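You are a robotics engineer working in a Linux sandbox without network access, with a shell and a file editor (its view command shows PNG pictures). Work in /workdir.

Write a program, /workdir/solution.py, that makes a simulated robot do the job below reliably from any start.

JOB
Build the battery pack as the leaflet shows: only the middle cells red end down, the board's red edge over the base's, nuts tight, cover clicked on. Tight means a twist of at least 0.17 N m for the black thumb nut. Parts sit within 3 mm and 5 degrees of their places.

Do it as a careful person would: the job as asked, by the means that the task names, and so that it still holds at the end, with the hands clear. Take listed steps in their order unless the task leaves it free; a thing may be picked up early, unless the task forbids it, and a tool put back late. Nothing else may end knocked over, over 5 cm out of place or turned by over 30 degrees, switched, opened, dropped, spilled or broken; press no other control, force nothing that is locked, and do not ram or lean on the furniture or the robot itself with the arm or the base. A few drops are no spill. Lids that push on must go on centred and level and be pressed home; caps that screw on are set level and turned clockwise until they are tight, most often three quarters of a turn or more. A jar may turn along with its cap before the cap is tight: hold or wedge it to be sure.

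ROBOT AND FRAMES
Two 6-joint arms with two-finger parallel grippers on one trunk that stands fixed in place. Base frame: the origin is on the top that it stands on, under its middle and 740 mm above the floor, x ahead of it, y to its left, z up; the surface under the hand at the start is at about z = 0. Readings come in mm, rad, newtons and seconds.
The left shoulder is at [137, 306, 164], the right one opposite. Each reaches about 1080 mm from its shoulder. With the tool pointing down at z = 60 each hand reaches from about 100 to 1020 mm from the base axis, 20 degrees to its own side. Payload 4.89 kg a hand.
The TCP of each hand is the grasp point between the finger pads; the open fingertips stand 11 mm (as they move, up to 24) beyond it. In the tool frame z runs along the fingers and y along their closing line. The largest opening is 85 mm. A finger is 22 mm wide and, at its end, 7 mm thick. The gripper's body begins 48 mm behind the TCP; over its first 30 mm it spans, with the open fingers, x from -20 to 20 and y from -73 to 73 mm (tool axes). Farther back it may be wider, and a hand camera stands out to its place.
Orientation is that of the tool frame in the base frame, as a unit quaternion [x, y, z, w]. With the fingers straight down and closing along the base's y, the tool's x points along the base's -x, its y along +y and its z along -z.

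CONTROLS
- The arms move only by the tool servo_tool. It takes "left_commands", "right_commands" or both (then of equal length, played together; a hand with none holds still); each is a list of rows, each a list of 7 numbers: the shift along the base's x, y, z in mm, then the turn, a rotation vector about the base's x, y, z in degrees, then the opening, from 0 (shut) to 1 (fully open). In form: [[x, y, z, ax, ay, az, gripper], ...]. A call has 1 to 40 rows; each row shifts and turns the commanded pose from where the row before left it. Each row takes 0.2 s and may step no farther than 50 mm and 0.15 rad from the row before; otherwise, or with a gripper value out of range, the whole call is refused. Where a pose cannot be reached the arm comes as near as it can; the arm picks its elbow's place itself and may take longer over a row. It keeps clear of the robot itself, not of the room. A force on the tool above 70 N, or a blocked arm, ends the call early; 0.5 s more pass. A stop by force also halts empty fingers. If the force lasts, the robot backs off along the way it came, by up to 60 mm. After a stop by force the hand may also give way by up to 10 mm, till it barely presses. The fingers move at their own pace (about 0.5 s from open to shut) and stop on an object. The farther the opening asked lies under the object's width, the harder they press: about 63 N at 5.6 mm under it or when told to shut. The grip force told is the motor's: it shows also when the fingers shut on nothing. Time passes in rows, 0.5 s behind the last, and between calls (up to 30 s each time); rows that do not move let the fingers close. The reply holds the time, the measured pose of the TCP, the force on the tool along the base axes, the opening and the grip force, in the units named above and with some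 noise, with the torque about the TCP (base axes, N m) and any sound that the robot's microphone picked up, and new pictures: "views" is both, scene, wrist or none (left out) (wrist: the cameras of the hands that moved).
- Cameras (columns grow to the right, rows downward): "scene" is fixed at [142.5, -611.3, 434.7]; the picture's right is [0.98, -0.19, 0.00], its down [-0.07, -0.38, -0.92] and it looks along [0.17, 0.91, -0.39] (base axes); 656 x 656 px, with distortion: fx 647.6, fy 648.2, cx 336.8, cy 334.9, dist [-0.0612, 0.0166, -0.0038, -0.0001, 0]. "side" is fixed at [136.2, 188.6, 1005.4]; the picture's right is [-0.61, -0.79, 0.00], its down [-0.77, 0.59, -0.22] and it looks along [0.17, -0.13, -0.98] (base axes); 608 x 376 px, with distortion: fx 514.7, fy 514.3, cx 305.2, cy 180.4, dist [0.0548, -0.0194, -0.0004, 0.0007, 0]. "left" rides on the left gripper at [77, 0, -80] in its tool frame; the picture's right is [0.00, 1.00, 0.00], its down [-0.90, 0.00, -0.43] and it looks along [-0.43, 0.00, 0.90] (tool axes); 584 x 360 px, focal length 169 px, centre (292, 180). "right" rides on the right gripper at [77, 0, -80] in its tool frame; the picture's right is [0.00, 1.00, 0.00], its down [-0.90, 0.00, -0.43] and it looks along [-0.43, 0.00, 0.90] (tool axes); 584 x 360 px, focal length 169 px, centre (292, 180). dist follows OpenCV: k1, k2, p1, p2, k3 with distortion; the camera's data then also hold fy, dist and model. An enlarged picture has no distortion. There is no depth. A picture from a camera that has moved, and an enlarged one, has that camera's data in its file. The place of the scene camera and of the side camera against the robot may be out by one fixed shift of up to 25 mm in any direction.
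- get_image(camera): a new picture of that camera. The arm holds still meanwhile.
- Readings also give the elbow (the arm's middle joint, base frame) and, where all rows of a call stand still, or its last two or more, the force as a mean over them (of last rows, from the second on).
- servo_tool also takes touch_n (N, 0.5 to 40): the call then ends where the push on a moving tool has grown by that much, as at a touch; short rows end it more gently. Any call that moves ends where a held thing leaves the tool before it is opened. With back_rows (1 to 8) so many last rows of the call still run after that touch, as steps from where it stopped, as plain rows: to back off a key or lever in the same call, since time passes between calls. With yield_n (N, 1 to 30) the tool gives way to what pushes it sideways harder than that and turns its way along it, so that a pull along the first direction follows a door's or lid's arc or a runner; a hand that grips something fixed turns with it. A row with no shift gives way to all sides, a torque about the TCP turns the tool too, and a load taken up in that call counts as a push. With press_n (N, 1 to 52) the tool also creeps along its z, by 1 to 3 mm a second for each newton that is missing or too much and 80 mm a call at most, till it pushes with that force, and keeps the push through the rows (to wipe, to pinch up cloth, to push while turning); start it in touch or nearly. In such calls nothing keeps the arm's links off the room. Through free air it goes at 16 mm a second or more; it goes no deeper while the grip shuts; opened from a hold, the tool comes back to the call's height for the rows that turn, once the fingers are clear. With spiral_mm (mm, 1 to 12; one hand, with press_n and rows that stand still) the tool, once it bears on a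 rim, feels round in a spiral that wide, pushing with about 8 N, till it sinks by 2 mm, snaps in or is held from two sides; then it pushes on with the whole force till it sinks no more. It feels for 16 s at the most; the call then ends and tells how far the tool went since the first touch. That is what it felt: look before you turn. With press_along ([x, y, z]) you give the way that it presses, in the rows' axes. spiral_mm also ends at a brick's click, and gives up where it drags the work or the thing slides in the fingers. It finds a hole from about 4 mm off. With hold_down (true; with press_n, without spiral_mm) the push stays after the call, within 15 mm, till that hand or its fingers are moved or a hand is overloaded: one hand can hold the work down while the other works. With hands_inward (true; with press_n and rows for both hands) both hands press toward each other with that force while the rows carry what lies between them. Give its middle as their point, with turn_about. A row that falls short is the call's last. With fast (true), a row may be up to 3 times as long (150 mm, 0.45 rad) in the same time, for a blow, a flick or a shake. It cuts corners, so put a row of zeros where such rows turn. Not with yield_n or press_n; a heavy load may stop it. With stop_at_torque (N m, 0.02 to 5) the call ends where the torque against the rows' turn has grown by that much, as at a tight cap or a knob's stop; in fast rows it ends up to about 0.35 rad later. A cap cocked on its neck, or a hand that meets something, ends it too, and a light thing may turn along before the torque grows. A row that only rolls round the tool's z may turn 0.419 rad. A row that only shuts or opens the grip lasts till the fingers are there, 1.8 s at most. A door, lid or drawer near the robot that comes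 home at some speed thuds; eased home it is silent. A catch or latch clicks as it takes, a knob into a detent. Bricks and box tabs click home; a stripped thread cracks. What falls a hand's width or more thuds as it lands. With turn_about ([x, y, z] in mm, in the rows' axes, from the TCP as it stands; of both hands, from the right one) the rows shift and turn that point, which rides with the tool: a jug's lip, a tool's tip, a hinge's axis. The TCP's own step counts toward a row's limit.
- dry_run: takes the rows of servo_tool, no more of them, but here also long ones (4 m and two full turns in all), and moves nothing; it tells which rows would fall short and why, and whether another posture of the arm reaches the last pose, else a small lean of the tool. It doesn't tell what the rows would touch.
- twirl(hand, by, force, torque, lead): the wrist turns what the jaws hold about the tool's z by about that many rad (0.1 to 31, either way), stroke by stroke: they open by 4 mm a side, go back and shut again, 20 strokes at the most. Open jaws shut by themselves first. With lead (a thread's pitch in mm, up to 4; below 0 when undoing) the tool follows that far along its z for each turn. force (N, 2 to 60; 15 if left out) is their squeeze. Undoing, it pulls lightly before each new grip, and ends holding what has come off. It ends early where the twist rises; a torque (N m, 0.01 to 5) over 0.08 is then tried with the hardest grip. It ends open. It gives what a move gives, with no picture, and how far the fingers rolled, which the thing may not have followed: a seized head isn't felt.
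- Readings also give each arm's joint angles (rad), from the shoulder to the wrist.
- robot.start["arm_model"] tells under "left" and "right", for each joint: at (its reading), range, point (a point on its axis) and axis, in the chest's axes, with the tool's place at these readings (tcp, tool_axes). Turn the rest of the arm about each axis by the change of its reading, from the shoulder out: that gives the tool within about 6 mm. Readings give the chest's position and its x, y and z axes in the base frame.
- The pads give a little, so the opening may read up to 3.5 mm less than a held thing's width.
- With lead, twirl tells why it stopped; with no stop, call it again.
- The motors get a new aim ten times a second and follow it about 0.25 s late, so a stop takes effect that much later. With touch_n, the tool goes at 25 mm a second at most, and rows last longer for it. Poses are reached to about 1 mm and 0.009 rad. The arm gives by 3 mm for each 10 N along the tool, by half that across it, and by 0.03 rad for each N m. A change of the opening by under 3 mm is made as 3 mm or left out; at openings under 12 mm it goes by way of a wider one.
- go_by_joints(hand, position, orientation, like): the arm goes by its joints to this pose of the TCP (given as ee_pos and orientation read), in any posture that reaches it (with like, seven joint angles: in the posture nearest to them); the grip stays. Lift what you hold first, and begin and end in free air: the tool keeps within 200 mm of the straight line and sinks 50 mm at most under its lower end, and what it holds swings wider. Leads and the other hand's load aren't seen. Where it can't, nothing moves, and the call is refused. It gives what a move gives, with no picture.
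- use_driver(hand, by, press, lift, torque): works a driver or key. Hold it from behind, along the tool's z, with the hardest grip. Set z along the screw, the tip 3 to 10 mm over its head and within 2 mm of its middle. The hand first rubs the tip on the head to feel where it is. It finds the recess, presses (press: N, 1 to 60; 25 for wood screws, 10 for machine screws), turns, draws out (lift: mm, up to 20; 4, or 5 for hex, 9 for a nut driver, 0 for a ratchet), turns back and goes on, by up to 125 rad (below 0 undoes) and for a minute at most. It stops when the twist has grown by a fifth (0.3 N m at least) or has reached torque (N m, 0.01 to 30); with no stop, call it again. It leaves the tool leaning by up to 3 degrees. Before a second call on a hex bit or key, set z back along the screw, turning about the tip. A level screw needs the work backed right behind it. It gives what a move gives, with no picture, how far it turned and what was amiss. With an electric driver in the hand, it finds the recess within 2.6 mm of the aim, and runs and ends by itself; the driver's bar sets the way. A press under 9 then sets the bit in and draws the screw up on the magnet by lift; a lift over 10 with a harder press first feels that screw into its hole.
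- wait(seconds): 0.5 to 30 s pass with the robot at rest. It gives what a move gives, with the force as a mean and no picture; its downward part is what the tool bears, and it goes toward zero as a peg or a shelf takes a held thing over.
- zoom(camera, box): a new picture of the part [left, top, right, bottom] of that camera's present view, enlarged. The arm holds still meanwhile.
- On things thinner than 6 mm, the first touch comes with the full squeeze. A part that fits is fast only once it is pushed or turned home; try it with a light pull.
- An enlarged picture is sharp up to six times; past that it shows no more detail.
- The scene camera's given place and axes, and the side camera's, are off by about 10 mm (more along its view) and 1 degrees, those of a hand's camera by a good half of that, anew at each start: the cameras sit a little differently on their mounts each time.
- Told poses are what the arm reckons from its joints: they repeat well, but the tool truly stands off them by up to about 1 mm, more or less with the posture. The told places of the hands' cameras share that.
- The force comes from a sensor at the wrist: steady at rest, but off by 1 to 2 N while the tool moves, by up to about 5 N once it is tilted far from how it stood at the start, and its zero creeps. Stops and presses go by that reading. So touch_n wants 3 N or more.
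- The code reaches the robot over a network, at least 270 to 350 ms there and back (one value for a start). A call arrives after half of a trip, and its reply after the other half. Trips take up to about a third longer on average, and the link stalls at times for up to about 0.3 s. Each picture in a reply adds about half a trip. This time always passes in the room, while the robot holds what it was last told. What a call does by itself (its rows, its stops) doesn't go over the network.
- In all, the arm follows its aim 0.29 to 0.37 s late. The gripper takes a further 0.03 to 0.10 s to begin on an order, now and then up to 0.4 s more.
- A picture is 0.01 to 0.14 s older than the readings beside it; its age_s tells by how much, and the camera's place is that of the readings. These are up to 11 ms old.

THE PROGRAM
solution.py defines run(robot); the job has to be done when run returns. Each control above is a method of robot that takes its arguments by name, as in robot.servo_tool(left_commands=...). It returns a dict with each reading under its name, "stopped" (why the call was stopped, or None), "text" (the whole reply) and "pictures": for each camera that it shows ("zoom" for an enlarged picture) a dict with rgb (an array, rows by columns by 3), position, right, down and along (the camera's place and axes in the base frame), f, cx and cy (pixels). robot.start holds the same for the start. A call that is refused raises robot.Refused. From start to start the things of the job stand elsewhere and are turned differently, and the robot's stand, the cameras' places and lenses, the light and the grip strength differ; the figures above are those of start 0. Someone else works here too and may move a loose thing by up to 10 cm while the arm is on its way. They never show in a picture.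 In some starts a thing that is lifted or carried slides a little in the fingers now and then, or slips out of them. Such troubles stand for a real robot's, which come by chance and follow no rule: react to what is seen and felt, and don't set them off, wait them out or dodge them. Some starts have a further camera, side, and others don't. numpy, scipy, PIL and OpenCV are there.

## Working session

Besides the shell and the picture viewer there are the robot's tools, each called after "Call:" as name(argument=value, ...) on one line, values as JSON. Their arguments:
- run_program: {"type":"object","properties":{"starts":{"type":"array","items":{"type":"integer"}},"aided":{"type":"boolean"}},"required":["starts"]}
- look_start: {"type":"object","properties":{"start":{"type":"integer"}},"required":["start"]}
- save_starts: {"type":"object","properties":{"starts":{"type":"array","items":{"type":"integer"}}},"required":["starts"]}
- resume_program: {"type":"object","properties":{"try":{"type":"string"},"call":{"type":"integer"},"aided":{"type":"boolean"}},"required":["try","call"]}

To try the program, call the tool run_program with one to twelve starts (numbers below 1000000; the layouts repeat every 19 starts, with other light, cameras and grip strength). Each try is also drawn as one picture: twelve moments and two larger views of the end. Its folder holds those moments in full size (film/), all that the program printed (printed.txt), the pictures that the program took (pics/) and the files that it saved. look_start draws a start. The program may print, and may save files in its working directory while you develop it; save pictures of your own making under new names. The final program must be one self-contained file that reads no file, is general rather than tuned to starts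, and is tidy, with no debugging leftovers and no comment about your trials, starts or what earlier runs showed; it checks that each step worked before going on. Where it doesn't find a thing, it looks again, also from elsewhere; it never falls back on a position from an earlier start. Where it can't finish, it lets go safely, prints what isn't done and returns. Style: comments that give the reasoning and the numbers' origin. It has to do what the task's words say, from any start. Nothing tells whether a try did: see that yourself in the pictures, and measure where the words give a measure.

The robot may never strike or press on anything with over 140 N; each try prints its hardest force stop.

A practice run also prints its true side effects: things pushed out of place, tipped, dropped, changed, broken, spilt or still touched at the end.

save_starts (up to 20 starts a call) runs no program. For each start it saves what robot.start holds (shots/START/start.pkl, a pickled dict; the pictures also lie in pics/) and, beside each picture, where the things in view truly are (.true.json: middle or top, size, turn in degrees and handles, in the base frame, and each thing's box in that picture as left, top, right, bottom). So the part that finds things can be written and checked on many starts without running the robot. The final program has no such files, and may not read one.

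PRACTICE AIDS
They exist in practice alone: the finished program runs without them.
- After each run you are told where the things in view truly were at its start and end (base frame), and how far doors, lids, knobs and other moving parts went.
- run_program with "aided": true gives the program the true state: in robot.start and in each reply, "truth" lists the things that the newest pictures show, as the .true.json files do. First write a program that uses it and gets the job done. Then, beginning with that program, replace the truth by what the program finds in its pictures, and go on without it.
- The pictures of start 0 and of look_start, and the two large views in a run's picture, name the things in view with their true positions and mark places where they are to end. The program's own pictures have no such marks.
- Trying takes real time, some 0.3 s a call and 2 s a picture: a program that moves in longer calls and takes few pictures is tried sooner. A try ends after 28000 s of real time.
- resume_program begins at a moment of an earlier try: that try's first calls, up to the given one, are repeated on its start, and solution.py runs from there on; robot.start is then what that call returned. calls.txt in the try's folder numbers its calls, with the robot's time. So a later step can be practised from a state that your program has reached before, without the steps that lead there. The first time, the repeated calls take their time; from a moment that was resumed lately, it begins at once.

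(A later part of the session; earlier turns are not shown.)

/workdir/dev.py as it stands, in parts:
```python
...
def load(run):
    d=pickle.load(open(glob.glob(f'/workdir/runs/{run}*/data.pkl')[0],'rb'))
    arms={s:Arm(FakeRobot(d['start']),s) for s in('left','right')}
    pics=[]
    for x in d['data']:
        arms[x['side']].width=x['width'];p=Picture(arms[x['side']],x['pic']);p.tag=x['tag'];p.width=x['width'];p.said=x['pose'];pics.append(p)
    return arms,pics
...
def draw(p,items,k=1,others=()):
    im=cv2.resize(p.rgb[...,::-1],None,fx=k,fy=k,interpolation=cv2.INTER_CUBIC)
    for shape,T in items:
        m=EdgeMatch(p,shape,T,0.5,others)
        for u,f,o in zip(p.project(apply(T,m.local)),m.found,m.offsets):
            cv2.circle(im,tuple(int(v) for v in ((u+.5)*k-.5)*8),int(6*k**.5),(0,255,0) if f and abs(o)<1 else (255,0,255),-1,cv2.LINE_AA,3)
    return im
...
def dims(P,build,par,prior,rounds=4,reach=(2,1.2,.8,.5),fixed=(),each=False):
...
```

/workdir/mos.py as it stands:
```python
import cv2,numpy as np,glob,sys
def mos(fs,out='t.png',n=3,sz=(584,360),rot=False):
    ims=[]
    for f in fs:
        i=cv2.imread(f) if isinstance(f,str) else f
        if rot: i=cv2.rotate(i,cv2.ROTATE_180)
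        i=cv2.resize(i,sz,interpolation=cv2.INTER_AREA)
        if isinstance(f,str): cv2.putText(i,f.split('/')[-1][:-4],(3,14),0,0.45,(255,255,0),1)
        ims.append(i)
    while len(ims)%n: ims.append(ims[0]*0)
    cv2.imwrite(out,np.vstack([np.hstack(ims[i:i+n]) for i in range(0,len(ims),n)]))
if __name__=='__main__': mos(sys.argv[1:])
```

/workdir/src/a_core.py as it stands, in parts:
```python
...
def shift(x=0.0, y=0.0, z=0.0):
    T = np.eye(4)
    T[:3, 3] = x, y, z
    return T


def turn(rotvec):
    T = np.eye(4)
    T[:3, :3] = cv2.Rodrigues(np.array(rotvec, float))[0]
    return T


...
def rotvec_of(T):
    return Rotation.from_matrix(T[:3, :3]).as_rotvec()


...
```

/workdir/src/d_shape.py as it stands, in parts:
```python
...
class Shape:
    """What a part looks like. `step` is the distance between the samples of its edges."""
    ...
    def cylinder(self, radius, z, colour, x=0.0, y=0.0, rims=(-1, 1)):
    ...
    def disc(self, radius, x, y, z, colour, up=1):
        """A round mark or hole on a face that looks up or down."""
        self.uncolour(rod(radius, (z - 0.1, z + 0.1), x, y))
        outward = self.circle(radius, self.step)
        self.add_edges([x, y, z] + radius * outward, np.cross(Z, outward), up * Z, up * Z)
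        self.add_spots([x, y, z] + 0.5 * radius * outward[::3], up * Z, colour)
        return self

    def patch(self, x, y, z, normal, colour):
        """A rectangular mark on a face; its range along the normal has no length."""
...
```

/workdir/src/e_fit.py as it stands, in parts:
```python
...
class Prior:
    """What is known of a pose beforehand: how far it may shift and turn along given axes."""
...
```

```bash
cd /workdir && cat t1.py && cat > t2.py <<'E'
from dev import *
arms,pics=load('008')
print([(i,p.tag,p.arm.side) for i,p in enumerate(pics)])
mos([p.rgb[...,::-1].copy() for p in pics if p.tag in('base','board') and p.arm.side=='right'],n=3)
E
python t2.py
```

```text
from dev import *
arms,pics=load('008')
def holder(px=23,py=17.5,R=9.5,sx=46,r=3,L=58,W=29,zc=17,h=18):
    s=Shape().box((-L,L),(-W,W),(0,h),'white')
    s.solids=[]
    s.edges,s.roundings=s.edges[s.edges[:,0,2]>17],s.roundings[s.edges[:,0,2]>17]
    for x in(-px,0,px):
        for y in(-py,py): s.disc(R,x,y,zc,None)
    for x in(-sx,sx): s.disc(r,x,0,zc,None)
    return s
par=dict(px=24,py=17.5,R=9.5,sx=47.5,r=3,L=58,W=29,zc=17)
T0=shift(321,293,0)@turn(Z*radians(-102))
for it in range(2):
  H=holder(**par)
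  for a in arms.values():
    P=[p for p in pics if p.tag=='holder' and p.arm is a]
    Ts=[max((fit([p],H,Prior(shift(dx,dy,0)@T0,[20,20,10],[1,1,5]),(6,4,3,2,1,.5)) for dx in(-6,0,6) for dy in(-6,0,6)),key=lambda r:r[1])[0] for p in P]
    print(calibrate(a,P,H,Ts),(a.told_mount@a.camera_error)[:3,3],np.degrees(rotvec_of(a.camera_error)))
    par,T=dims(P,holder,par,Prior(T0@turn(Z*0.007),[5,5,.01],[.1,.1,5]),reach=(1,.5,.4))
    for p in P:
        t,s=fit([p],holder(**par),Prior(T,[5,5,5],[2,2,2]),(1,.5));print('   ',t[:3,3]-T[:3,3],np.degrees(rotvec_of(t@inv(T))),s)
pickle.dump({k:a.camera_error for k,a in arms.items()},open('cal008.pkl','wb'))
R=[p for p in pics if p.arm.side=='right']
def o(tag,i,T,z,xs,ys,s):
    im=ortho([p for p in R if p.tag==tag][i],T@shift(0,0,z),xs,ys,s)
    for x in np.arange(np.ceil(xs[0]/10)*10,xs[1],10):
        u=int((x-xs[0])/s);cv2.line(im,(u,0),(u,12),(0,255,255));cv2.putText(im,str(int(x)),(u+2,22),0,.4,(0,255,255))
    for y in np.arange(np.ceil(ys[0]/10)*10,ys[1],10):
        v=int((ys[1]-y)/s);cv2.line(im,(0,v),(12,v),(0,255,255));cv2.putText(im,str(int(y)),(14,v),0,.4,(0,255,255))
    return im
B=shift(149,152,0)@turn(Z*radians(85));C=shift(433,-106,14)@turn(Z*radians(-92))
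a=(-73,73),(-41,41),1/6
mos([o('base',0,B,12,*a),o('base',2,B,12,*a),o('board',0,C,1.6,*a),o('board',0,C,13,*a)],n=2,sz=(876,492))
[(0, 'holder', 'right'), (1, 'holder', 'right'), (2, 'holder', 'right'), (3, 'holder', 'right'), (4, 'base', 'right'), (5, 'base', 'right'), (6, 'base', 'right'), (7, 'base', 'right'), (8, 'base', 'right'), (9, 'base', 'right'), (10, 'board', 'right'), (11, 'board', 'right'), (12, 'board', 'right'), (13, 'board', 'right'), (14, 'board', 'right'), (15, 'board', 'right'), (16, 'nut', 'right'), (17, 'nut', 'right'), (18, 'nut', 'right'), (19, 'module', 'right'), (20, 'module', 'right'), (21, 'module', 'right'), (22, 'fuse', 'right'), (23, 'fuse', 'right'), (24, 'spacer', 'right'), (25, 'spacer', 'right'), (26, 'cells', 'right'), (27, 'cells', 'right'), (28, 'cells', 'right'), (29, 'cell', 'right'), (30, 'holder', 'left'), (31, 'holder', 'left'), (32, 'holder', 'left'), (33, 'holder', 'left'), (34, 'base', 'left'), (35, 'base', 'left'), (36, 'base', 'left'), (37, 'cover', 'left'), (38, 'cover', 'left'), (39, 'cover', 'left'), (40, 'cover', 'left')]
```

View /workdir/t.png

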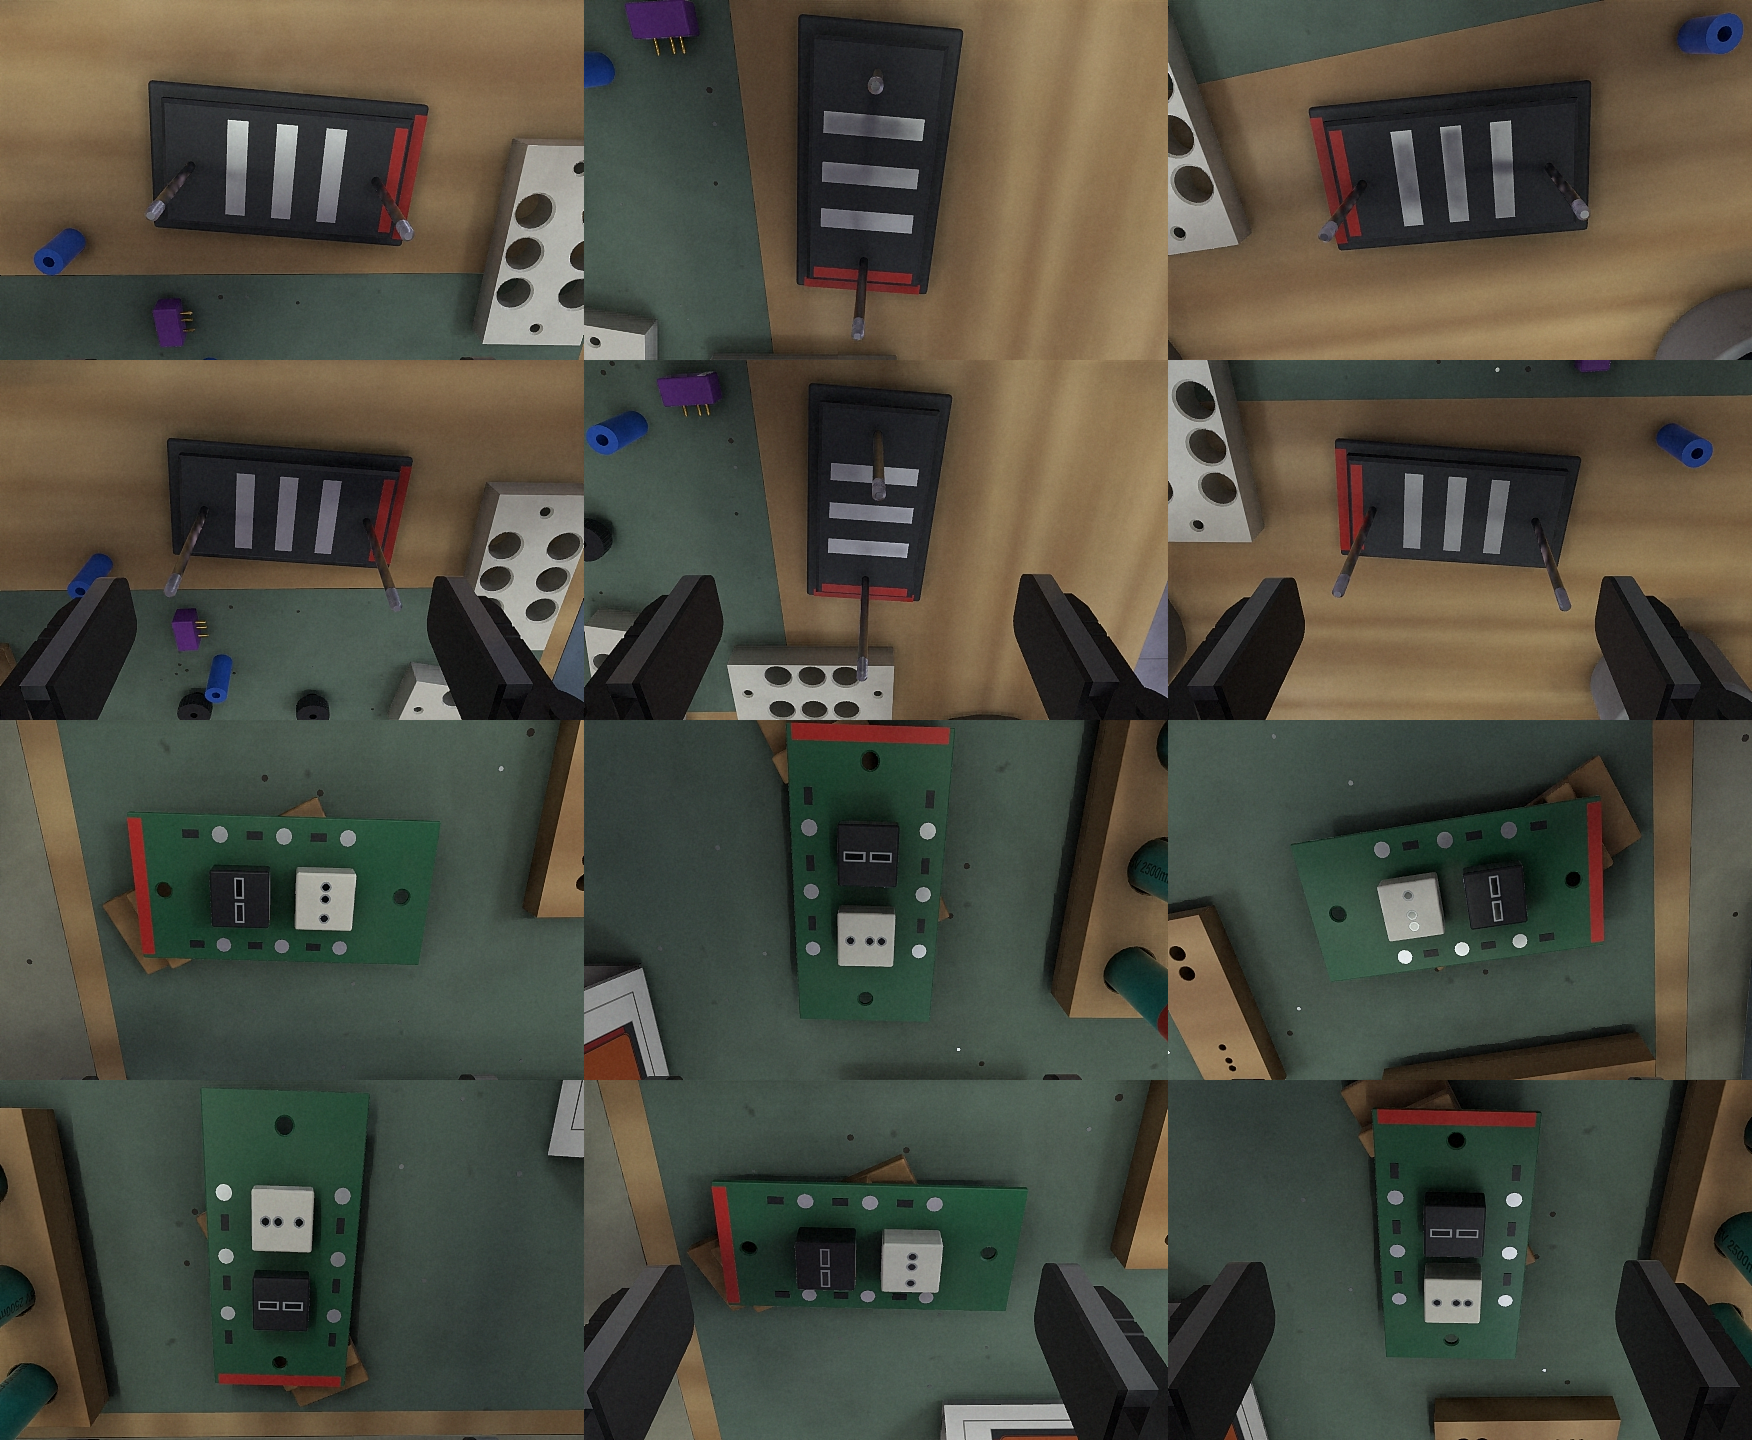

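```bash
cd /workdir && cat > t2.py <<'E'
from dev import *
arms,pics=load('008')
for k,v in pickle.load(open('cal008.pkl','rb')).items(): arms[k].camera_error=v
def base(L=69,W=38,h1=5,l=61,w=30.5,h2=11.5,sw=5,sl=24,zs=.3,r0=53,r1=59,rw=27,q0=62,q1=68,qw=33,top=89,rs=2.5,ro=1.):
    s=Shape().box((-L,L),(-W,W),(0,h1),'black',ro).box((-l,l),(-w,w),(h1-2,h2),'black',ro)
    for x in(-24,0,24): s.patch((x-sw,x+sw),(-sl,sl),(h2+zs,h2+zs),Z,None)
    s.patch((r0,r1),(-rw,rw),(h2+zs,h2+zs),Z,'red').patch((q0,q1),(-qw,qw),(h1+zs,h1+zs),Z,'red')
    for x in(-47,47): s.cylinder(rs,(h2,top),None,x,0,rims=(1,))
    return s
import inspect
def defaults(f): return {k:v.default for k,v in inspect.signature(f).parameters.items()}
B=shift(149,152,0)@turn(Z*radians(85))
P=[p for p in pics if p.tag=='base']
par,T=dims(P,base,defaults(base),Prior(B,[3,3,.01],[.1,.1,3]),reach=(1.5,1,.8,.6,.5,.5),fixed=('ro','zs'),each=True)
for p in P:
    t,s=fit([p],base(**par),Prior(T,[5,5,5],[2,2,2]),(1,.5));print('   ',p.arm.side,t[:3,3]-T[:3,3],np.degrees(rotvec_of(t@inv(T))),s)
mos([draw(p,[(base(**par),T)],2) for p in P[:6]],n=2,sz=(876,540))
def board(L=58,W=29,t=1.6,r=3,r0=53,r1=58,rw=27.5,pr=3,py=22,s=11,sx=16,h=13,y1=6.5,y2=-1.2,y3=-5.7,hr=1.3,sy=4.7,a=2,b=4,rl=3,rb=1.6,rx=11,ro=.5):
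    S=Shape(2).box((-L,L),(-W,W),(0,t),'green')
    for x in(-47,47): S.disc(r,x,0,t,None)
    S.patch((r0,r1),(-rw,rw),(t,t),Z,'red')
    for x in(-24,0,24):
        for y in(-py,py):
            S.disc(pr,x,y,t,None); S.patch((x+rx-rl,x+rx+rl),(y-rb,y+rb),(t,t),Z,None)
    S.box((-sx-s,-sx+s),(-s,s),(t,h),'white',ro).box((sx-s,sx+s),(-s,s),(t,h),'black',ro)
    for y in(y1,y2,y3): S.disc(hr,-sx,y,h,None)
    for y in(-sy,sy): S.patch((sx-a,sx+a),(y-b,y+b),(h,h),Z,None)
    return S
C=shift(433,-106,14)@turn(Z*radians(-92))
P=[p for p in pics if p.tag=='board']
par,T=dims(P,board,defaults(board),Prior(C,[3,3,.3],[1,1,3]),reach=(1,.8,.6,.5,.4),fixed=('ro',),each=True)
for p in P:
    t,s=fit([p],board(**par),Prior(T,[5,5,5],[2,2,2]),(1,.5));print('   ',p.arm.side,t[:3,3]-T[:3,3],np.degrees(rotvec_of(t@inv(T))),s)
mos([draw(p,[(board(**par),T)],2) for p in P[:6]],'t2.png',n=2,sz=(876,540))
E
time python t2.py
```

```text
{'L': 69.12, 'W': 38.0, 'h1': 6.31, 'l': 61.27, 'w': 31.22, 'h2': 13.07, 'sw': 5.12, 'sl': 24.21, 'zs': 0.3, 'r0': 52.7, 'r1': 58.91, 'rw': 27.15, 'q0': 62.77, 'q1': 68.78, 'qw': 33.33, 'top': 87.72, 'rs': 2.33, 'ro': 1.0} T [149.35 151.25   0.01] [-0.08 -0.08 84.66] score 0.72
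    right [-0.03 -0.11  0.13] [-0.07 -0.11 -0.06] 0.9186691312384473
    right [-0.04  0.07 -0.08] [ 0.06  0.   -0.03] 0.9380863039399625
    right [-0.01 -0.02 -0.05] [ 0.06  0.07 -0.05] 0.8974358974358975
    right [-0.22 -0.21  0.42] [-0.09  0.03 -0.04] 0.8512544802867383
    right [ 0.1   0.58 -0.16] [ 0.16 -0.09 -0.06] 0.9292035398230089
    right [-0.36  0.14  0.32] [ 0.05  0.17 -0.03] 0.7953736654804271
    left [-0.21  0.31 -0.19] [ 0.24 -0.05  0.84] 0.5846456692913385
    left [-0.22  0.01 -0.22] [-0.19  0.23  0.58] 0.5778175313059034
    left [-0.48  0.27 -0.1 ] [-0.02  0.21  1.02] 0.6836935166994106
{'L': 58.18, 'W': 29.01, 't': 1.83, 'r': 3.39, 'r0': 53.0, 'r1': 58.21, 'rw': 27.16, 'pr': 2.97, 'py': 22.08, 's': 10.9, 'sx': 16.07, 'h': 12.99, 'y1': 6.11, 'y2': -1.39, 'y3': -5.96, 'hr': 1.3, 'sy': 4.72, 'a': 1.84, 'b': 4.01, 'rl': 3.08, 'rb': 1.58, 'rx': 11.01, 'ro': 0.5} T [ 432.68 -106.67   14.6 ] [ -0.19  -0.33 -92.37] score 0.86
    right [-0.1   0.34  0.04] [-0.09  0.14 -0.06] 0.9698046181172292
    right [-0.11  0.09  0.02] [ 0.07 -0.14 -0.02] 0.9361313868613139
    right [-0.1  -0.12 -0.25] [-0.04  0.1  -0.  ] 0.8617021276595744
    right [0.28 0.03 0.09] [-0.02  0.12  0.01] 0.9290909090909091
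    right [-0.25 -0.07  0.2 ] [-0.08  0.13 -0.06] 0.8698412698412699
    right [ 0.17 -0.03  0.13] [ 0.17 -0.15 -0.03] 0.8942148760330578
real	1m9.050s
user	1m9.088s
sys	0m0.188s
```

View /workdir/t.png

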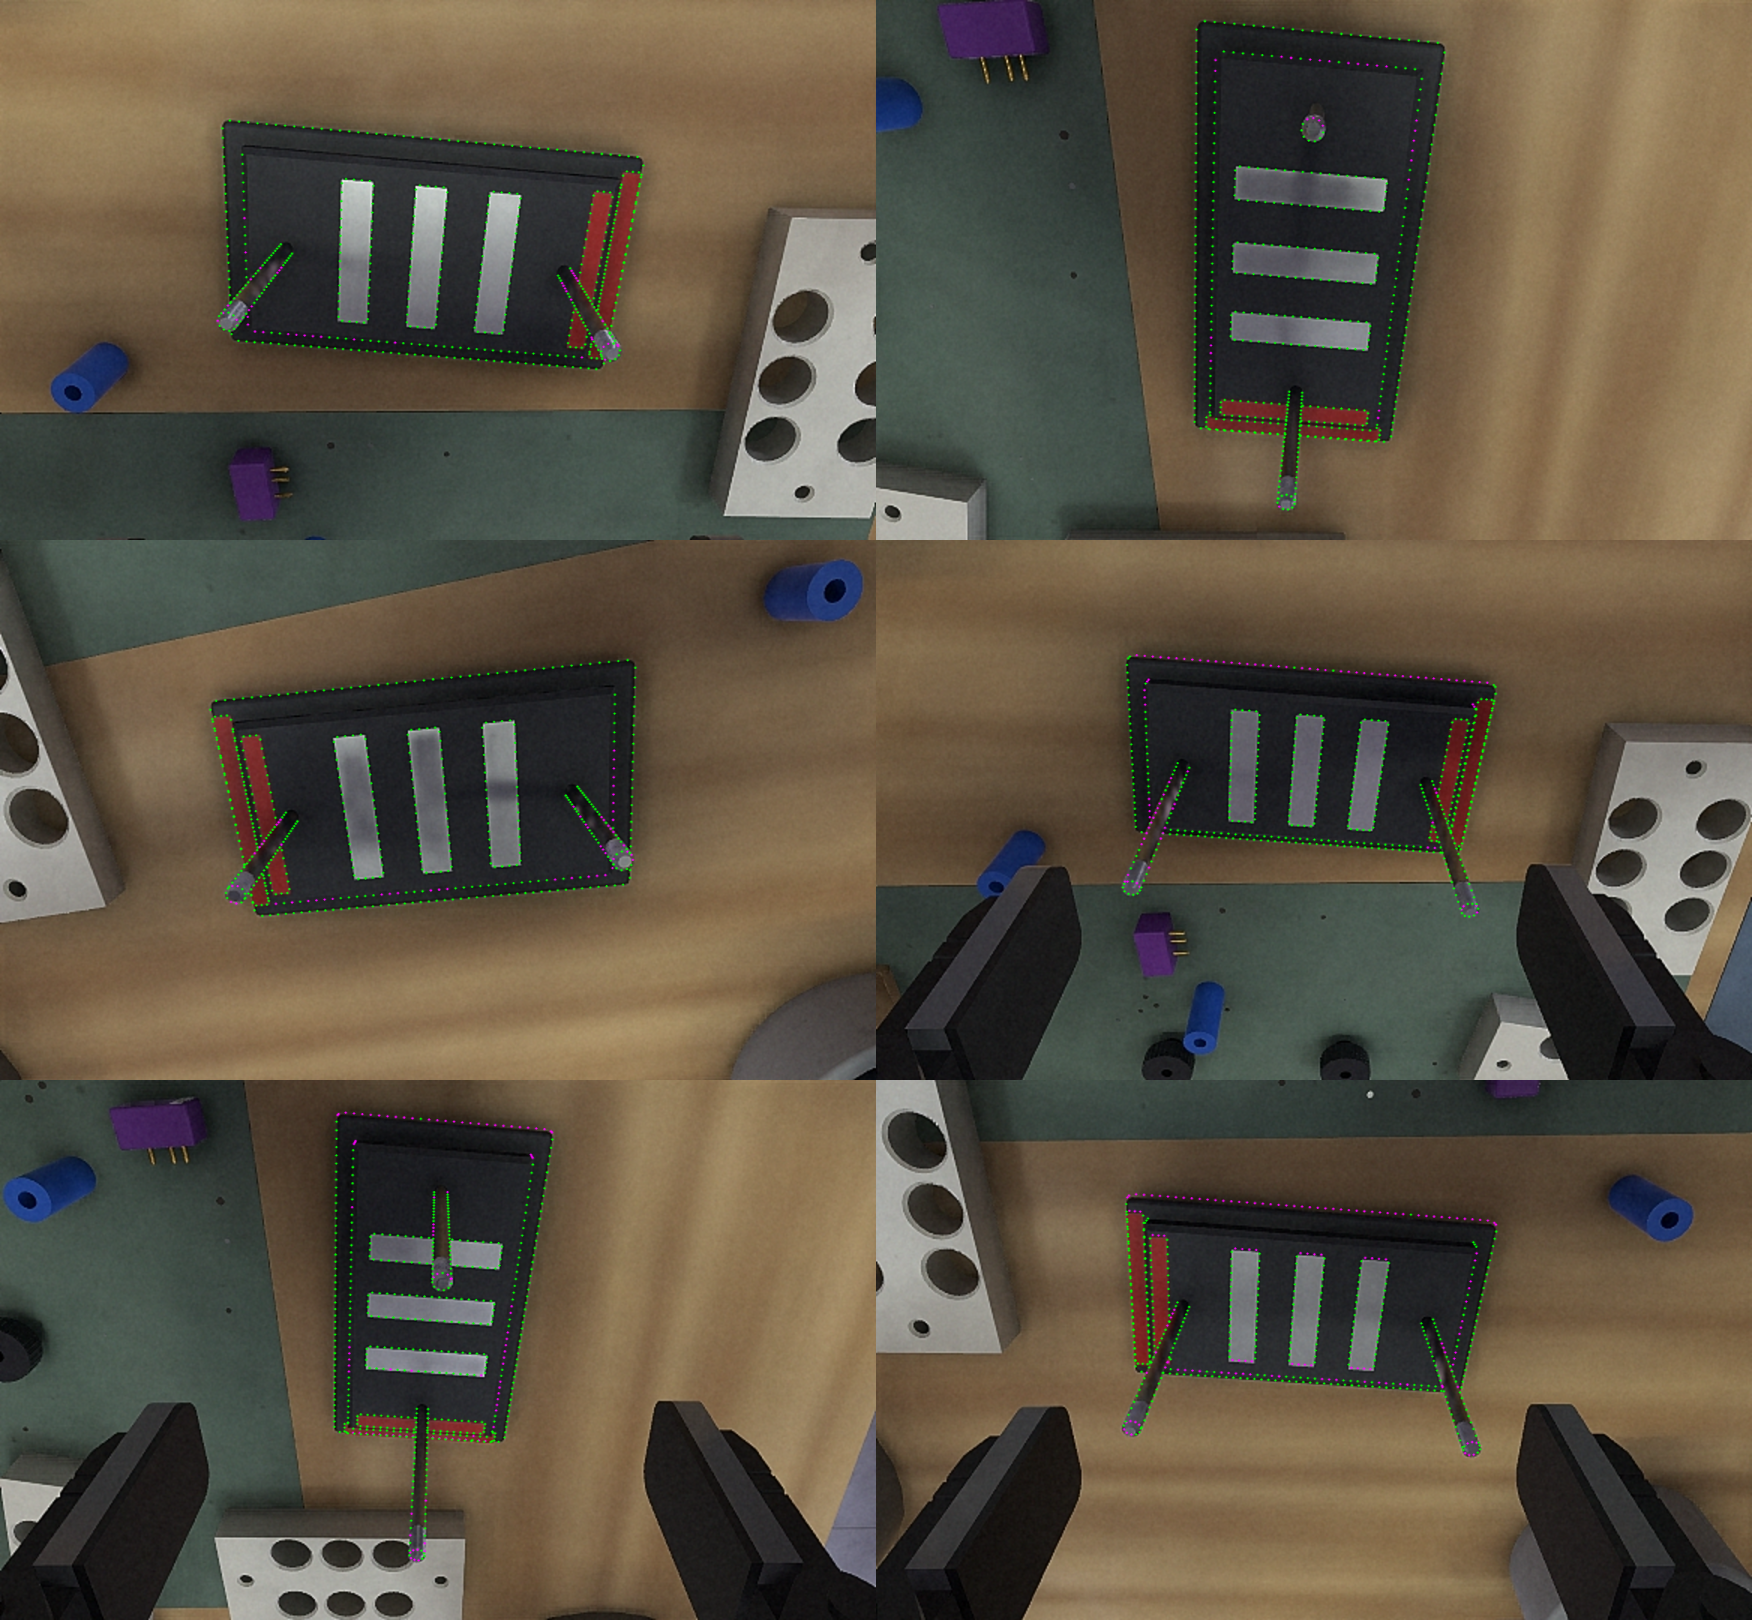

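```bash
cd /workdir && cat > t2.py <<'E'
from dev import *
arms,pics=load('008')
def crop(p,k=2):
    h,w=p.rgb.shape[:2];return cv2.convertScaleAbs(p.rgb[h//4:3*h//4,w//4:3*w//4,::-1].copy(),alpha=1.6)
mos([crop(p) for p in pics if p.tag in('nut','module','fuse','spacer')]+[p.rgb[...,::-1].copy() for p in pics if p.tag in('cells','cell','cover')],n=3)
E
python t2.py
```

```text
(no output)
```

View /workdir/t.png

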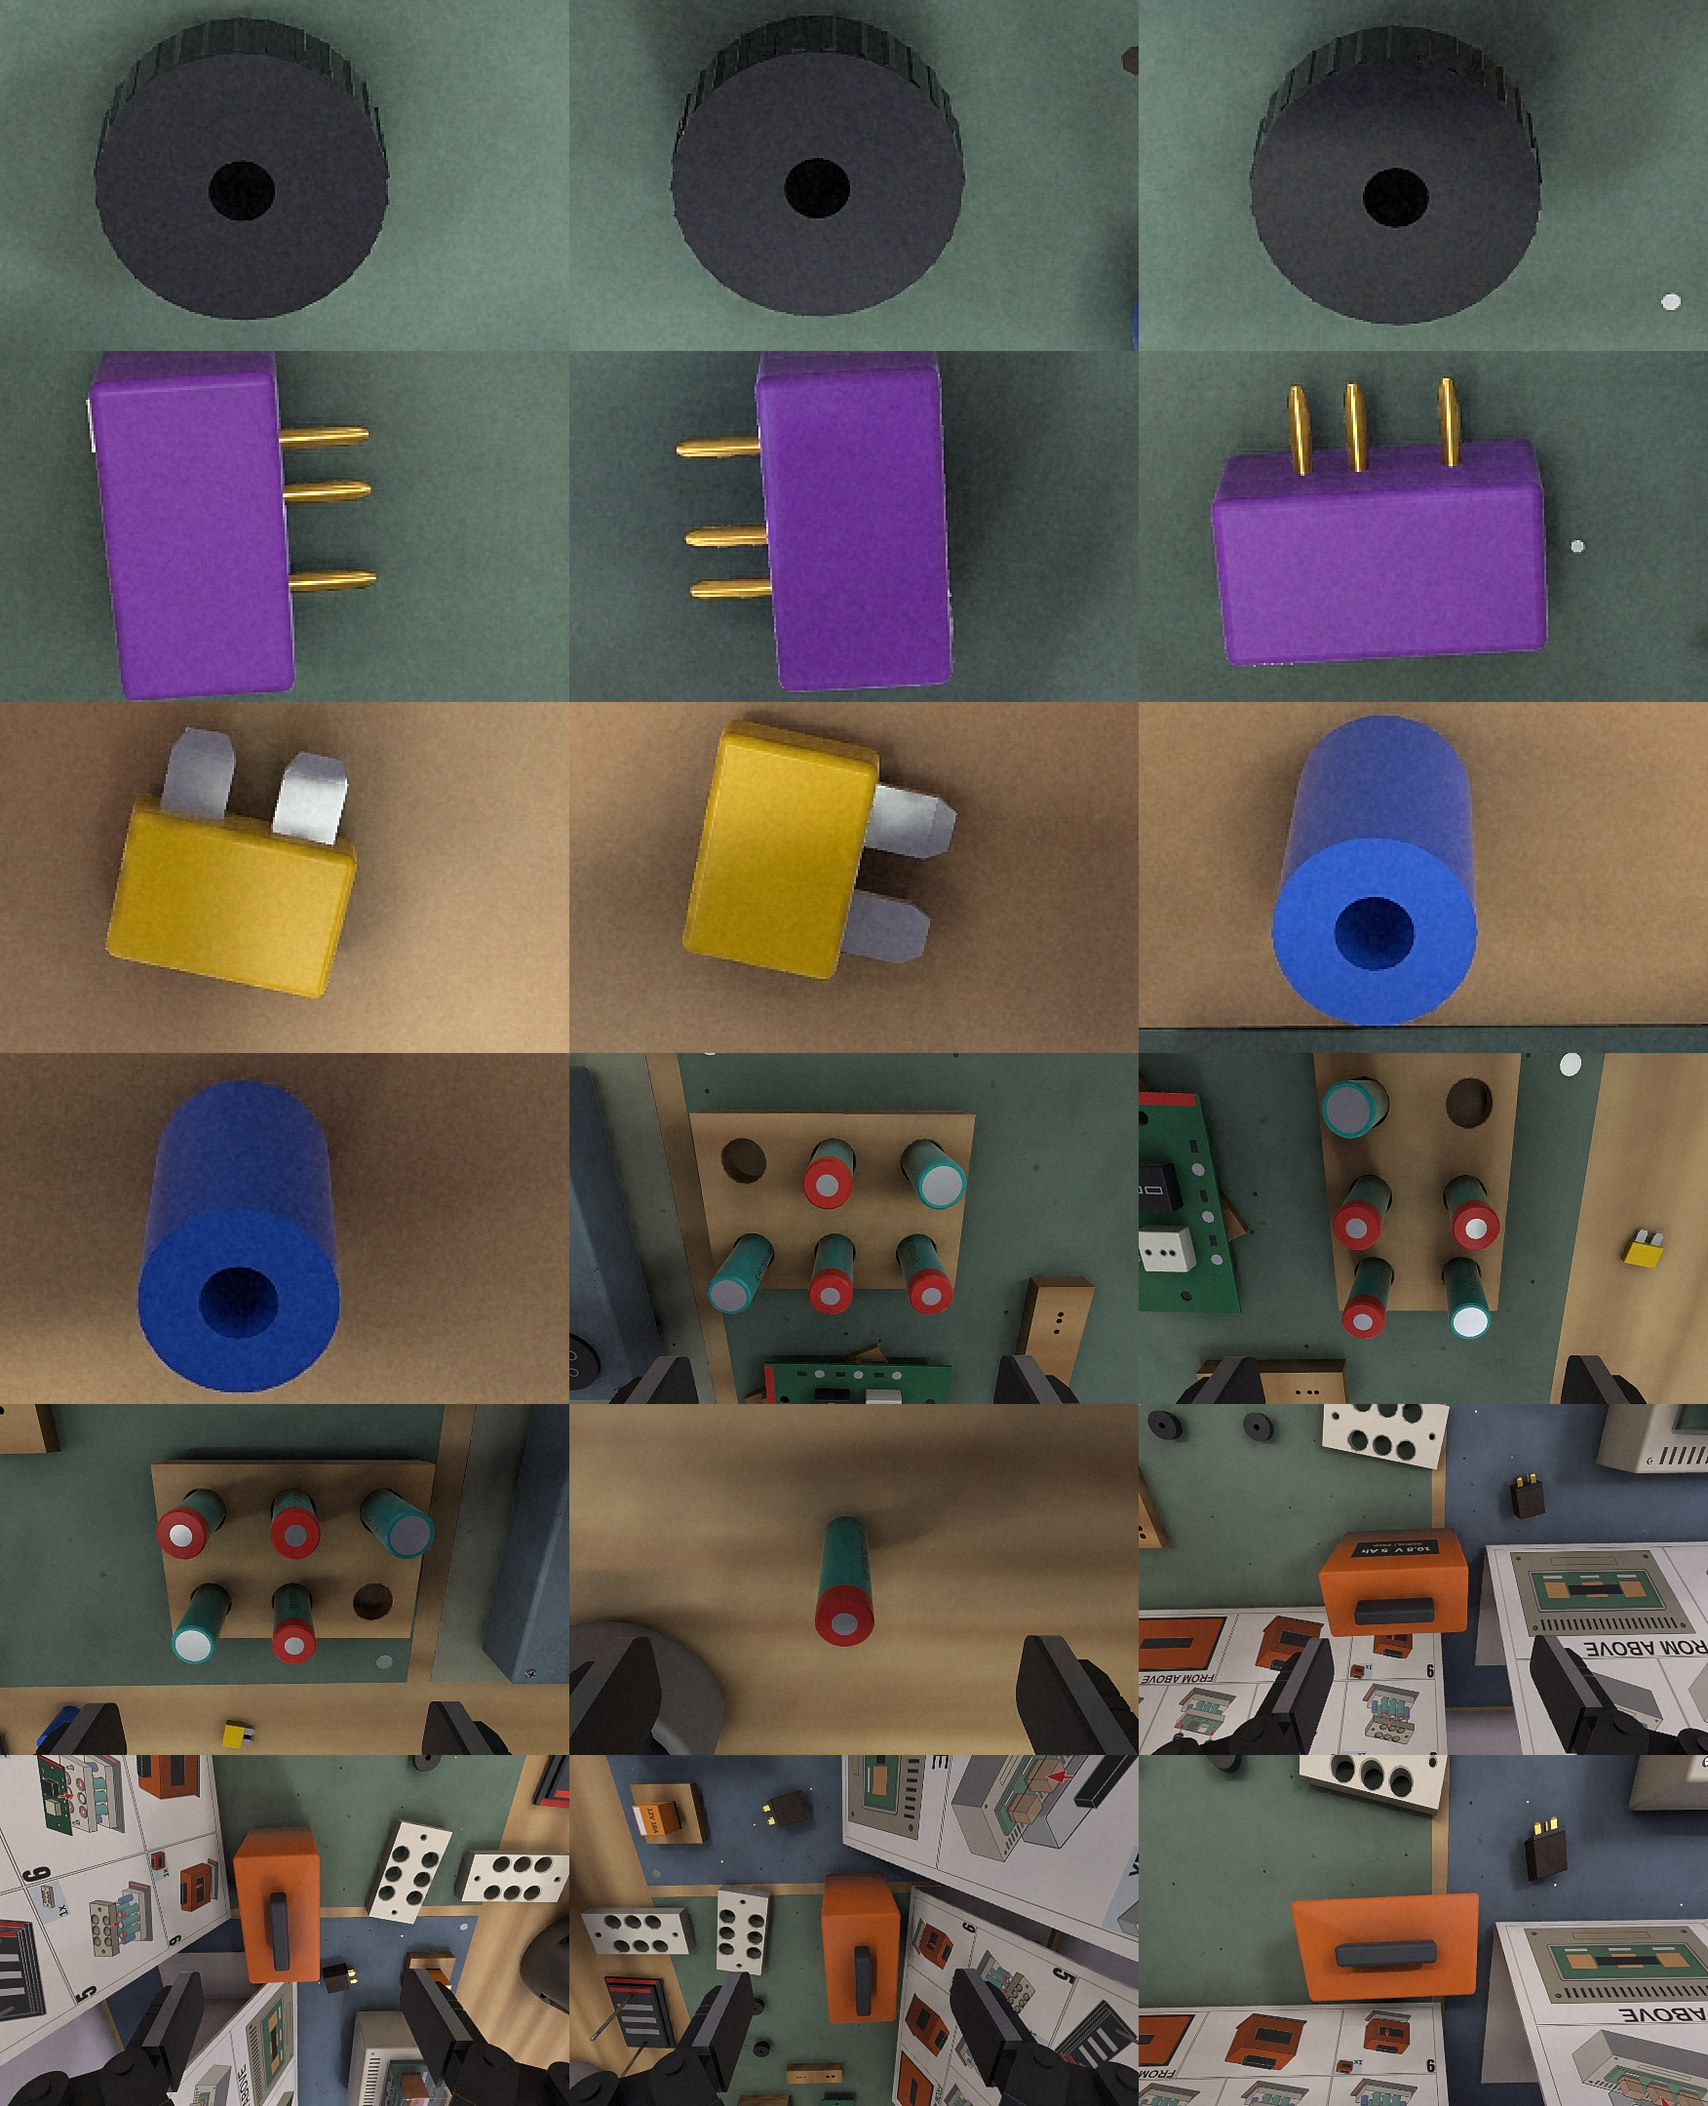

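```bash
cd /workdir && cat >> dev.py <<'E'
import inspect
def defaults(f): return {k:v.default for k,v in inspect.signature(f).parameters.items()}
E
cat > t2.py <<'E'
from dev import *
arms,pics=load('008')
for k,v in pickle.load(open('cal008.pkl','rb')).items(): arms[k].camera_error=v
ims=[]
def go(tag,f,Ts,fixed=(),sel=slice(None),reach=(1,.8,.6,.4,.3),rot=[.1,.1,10],k=2):
    P=[p for p in pics if p.tag==tag][sel];par=defaults(f)
    T=max((fit(P,f(**par),Prior(T,[3,3,.01],rot),(3,2,1,.5)) for T in Ts),key=lambda r:r[1])[0]
    par,T=dims(P,f,par,Prior(T,[3,3,.01],rot),reach=reach,fixed=fixed,each=True)
    for p in P[:2]:
        im=draw(p,[(f(**par),fit([p],f(**par),Prior(T,[.5,.5,.2],[.2,.2,1]),(.5,))[0])],2);h,w=im.shape[:2]
        ims.append(im[h//5:4*h//5,w//5:4*w//5].copy() if k==2 else im)
def nut(R=12.5,h=16,lo=6,r=2.7): return Shape(1.5).cylinder(R,(lo,h),'black').disc(r,0,0,h,None)
go('nut',nut,[shift(318,80,0)])
def spacer(R=7.5,h=29,r=3): return Shape(1.5).cylinder(R,(0,h),'blue').disc(r,0,0,h,None)
go('spacer',spacer,[shift(191,30,0)])
def cell(R=9,h=65,r=4.3,c=58): return Shape(1.5).cylinder(R,(0,c),'teal').cylinder(R,(c,h),'red').disc(r,0,0,h,None)
go('cell',cell,[shift(91,-113,0)])
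def lying(s,t):
    return Shape().add(s,shift(0,0,t)@turn(X*pi/2))
def module(L=13,W=7,h=14,p=7,x1=6,x2=-1.5,x3=-6,r=.7,ro=.8):
    s=Shape(1).box((-L,L),(-W,W),(0,h),'purple',ro)
    for x in(x1,x2,x3): s.cylinder(r,(-p,0),None,x,0,rims=(-1,))
    return s
for sg in(1,-1):
  def m2(L=13,W=7,h=14,p=7,x1=6,x2=-1.5,x3=-6,r=.7,ro=.8): return Shape().add(module(L,W,h,p,x1,x2,x3,r,ro),shift(0,0,W)@turn(X*sg*pi/2)@shift(0,0,-3.5))
  go('module',m2,[shift(241,85,0)@turn(Z*radians(a)) for a in range(0,360,20)],('ro',))
def fuse(L=9.5,W=3,h=13,p=7,x=4.7,b=2.6,t=.4,ro=.8):
    s=Shape(1).box((-L,L),(-W,W),(0,h),'yellow',ro)
    for c in(x,-x): s.box((c-b,c+b),(-t,t),(-p,0),None)
    return Shape().add(s,shift(0,0,W)@turn(X*pi/2)@shift(0,0,-3))
go('fuse',fuse,[shift(174,-80,0)@turn(Z*radians(a)) for a in range(0,360,20)],('ro','t'))
def cover(L=65,W=35,h=111,l=35,w=8,H=131,ro=3,r2=2,a=45,z0=35,z1=75):
    s=Shape(4).box((-L,L),(-W,W),(0,h),'orange',ro).box((-l,l),(-w,w),(h-3,H),'black',r2)
    return s.patch((-a,a),(-W,-W),(z0,z1),-Y,'black')
arms['left'].camera_error
go('cover',cover,[shift(460+dx,330+dy,0)@turn(Z*radians(a)) for a in(-95,-85) for dx in(-15,0,15) for dy in(-15,0,15)],reach=(4,3,2,1,.5),k=1)
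mos(ims,n=3)
E
time python t2.py
```

```text
{'R': 12.58, 'h': 15.94, 'lo': 7.02, 'r': 2.82} T [318.13  79.58   0.01] [0.   0.01 1.18] score 0.90
{'R': 7.55, 'h': 29.01, 'r': 2.93} T [191.02  29.72  -0.  ] [ 0.02 -0.    0.49] score 0.82
{'R': 9.05, 'h': 64.89, 'r': 3.6, 'c': 57.22} T [  91.73 -113.61   -0.  ] [-0.28  0.18 -0.71] score 0.81
{'L': 13.04, 'W': 7.02, 'h': 14.03, 'p': 7.08, 'x1': 5.85, 'x2': -2.17, 'x3': -6.15, 'r': 0.01, 'ro': 0.8} T [241.31  84.91   0.  ] [-0.08  0.03  2.63] score 0.84
{'L': 13.04, 'W': 7.03, 'h': 14.04, 'p': 6.91, 'x1': 6.13, 'x2': 0.82, 'x3': -5.97, 'r': -0.03, 'ro': 0.8} T [241.31  84.93   0.  ] [  -0.04   -0.12 -177.44] score 0.83
{'L': 9.58, 'W': 2.88, 'h': 13.11, 'p': 6.97, 'x': 4.72, 'b': 2.63, 't': 0.4, 'ro': 0.8} T [174.06 -80.87  -0.  ] [ -0.01   0.03 167.17] score 0.71
{'L': 65.51, 'W': 34.54, 'h': 106.78, 'l': 29.19, 'w': 2.64, 'H': 134.33, 'ro': 2.61, 'r2': 2.39, 'a': 42.36, 'z0': 29.94, 'z1': 74.64} T [475.45 315.09  -0.  ] [  0.09  -0.08 -93.85] score 0.32
real	0m17.668s
user	0m17.737s
sys	0m0.156s
```

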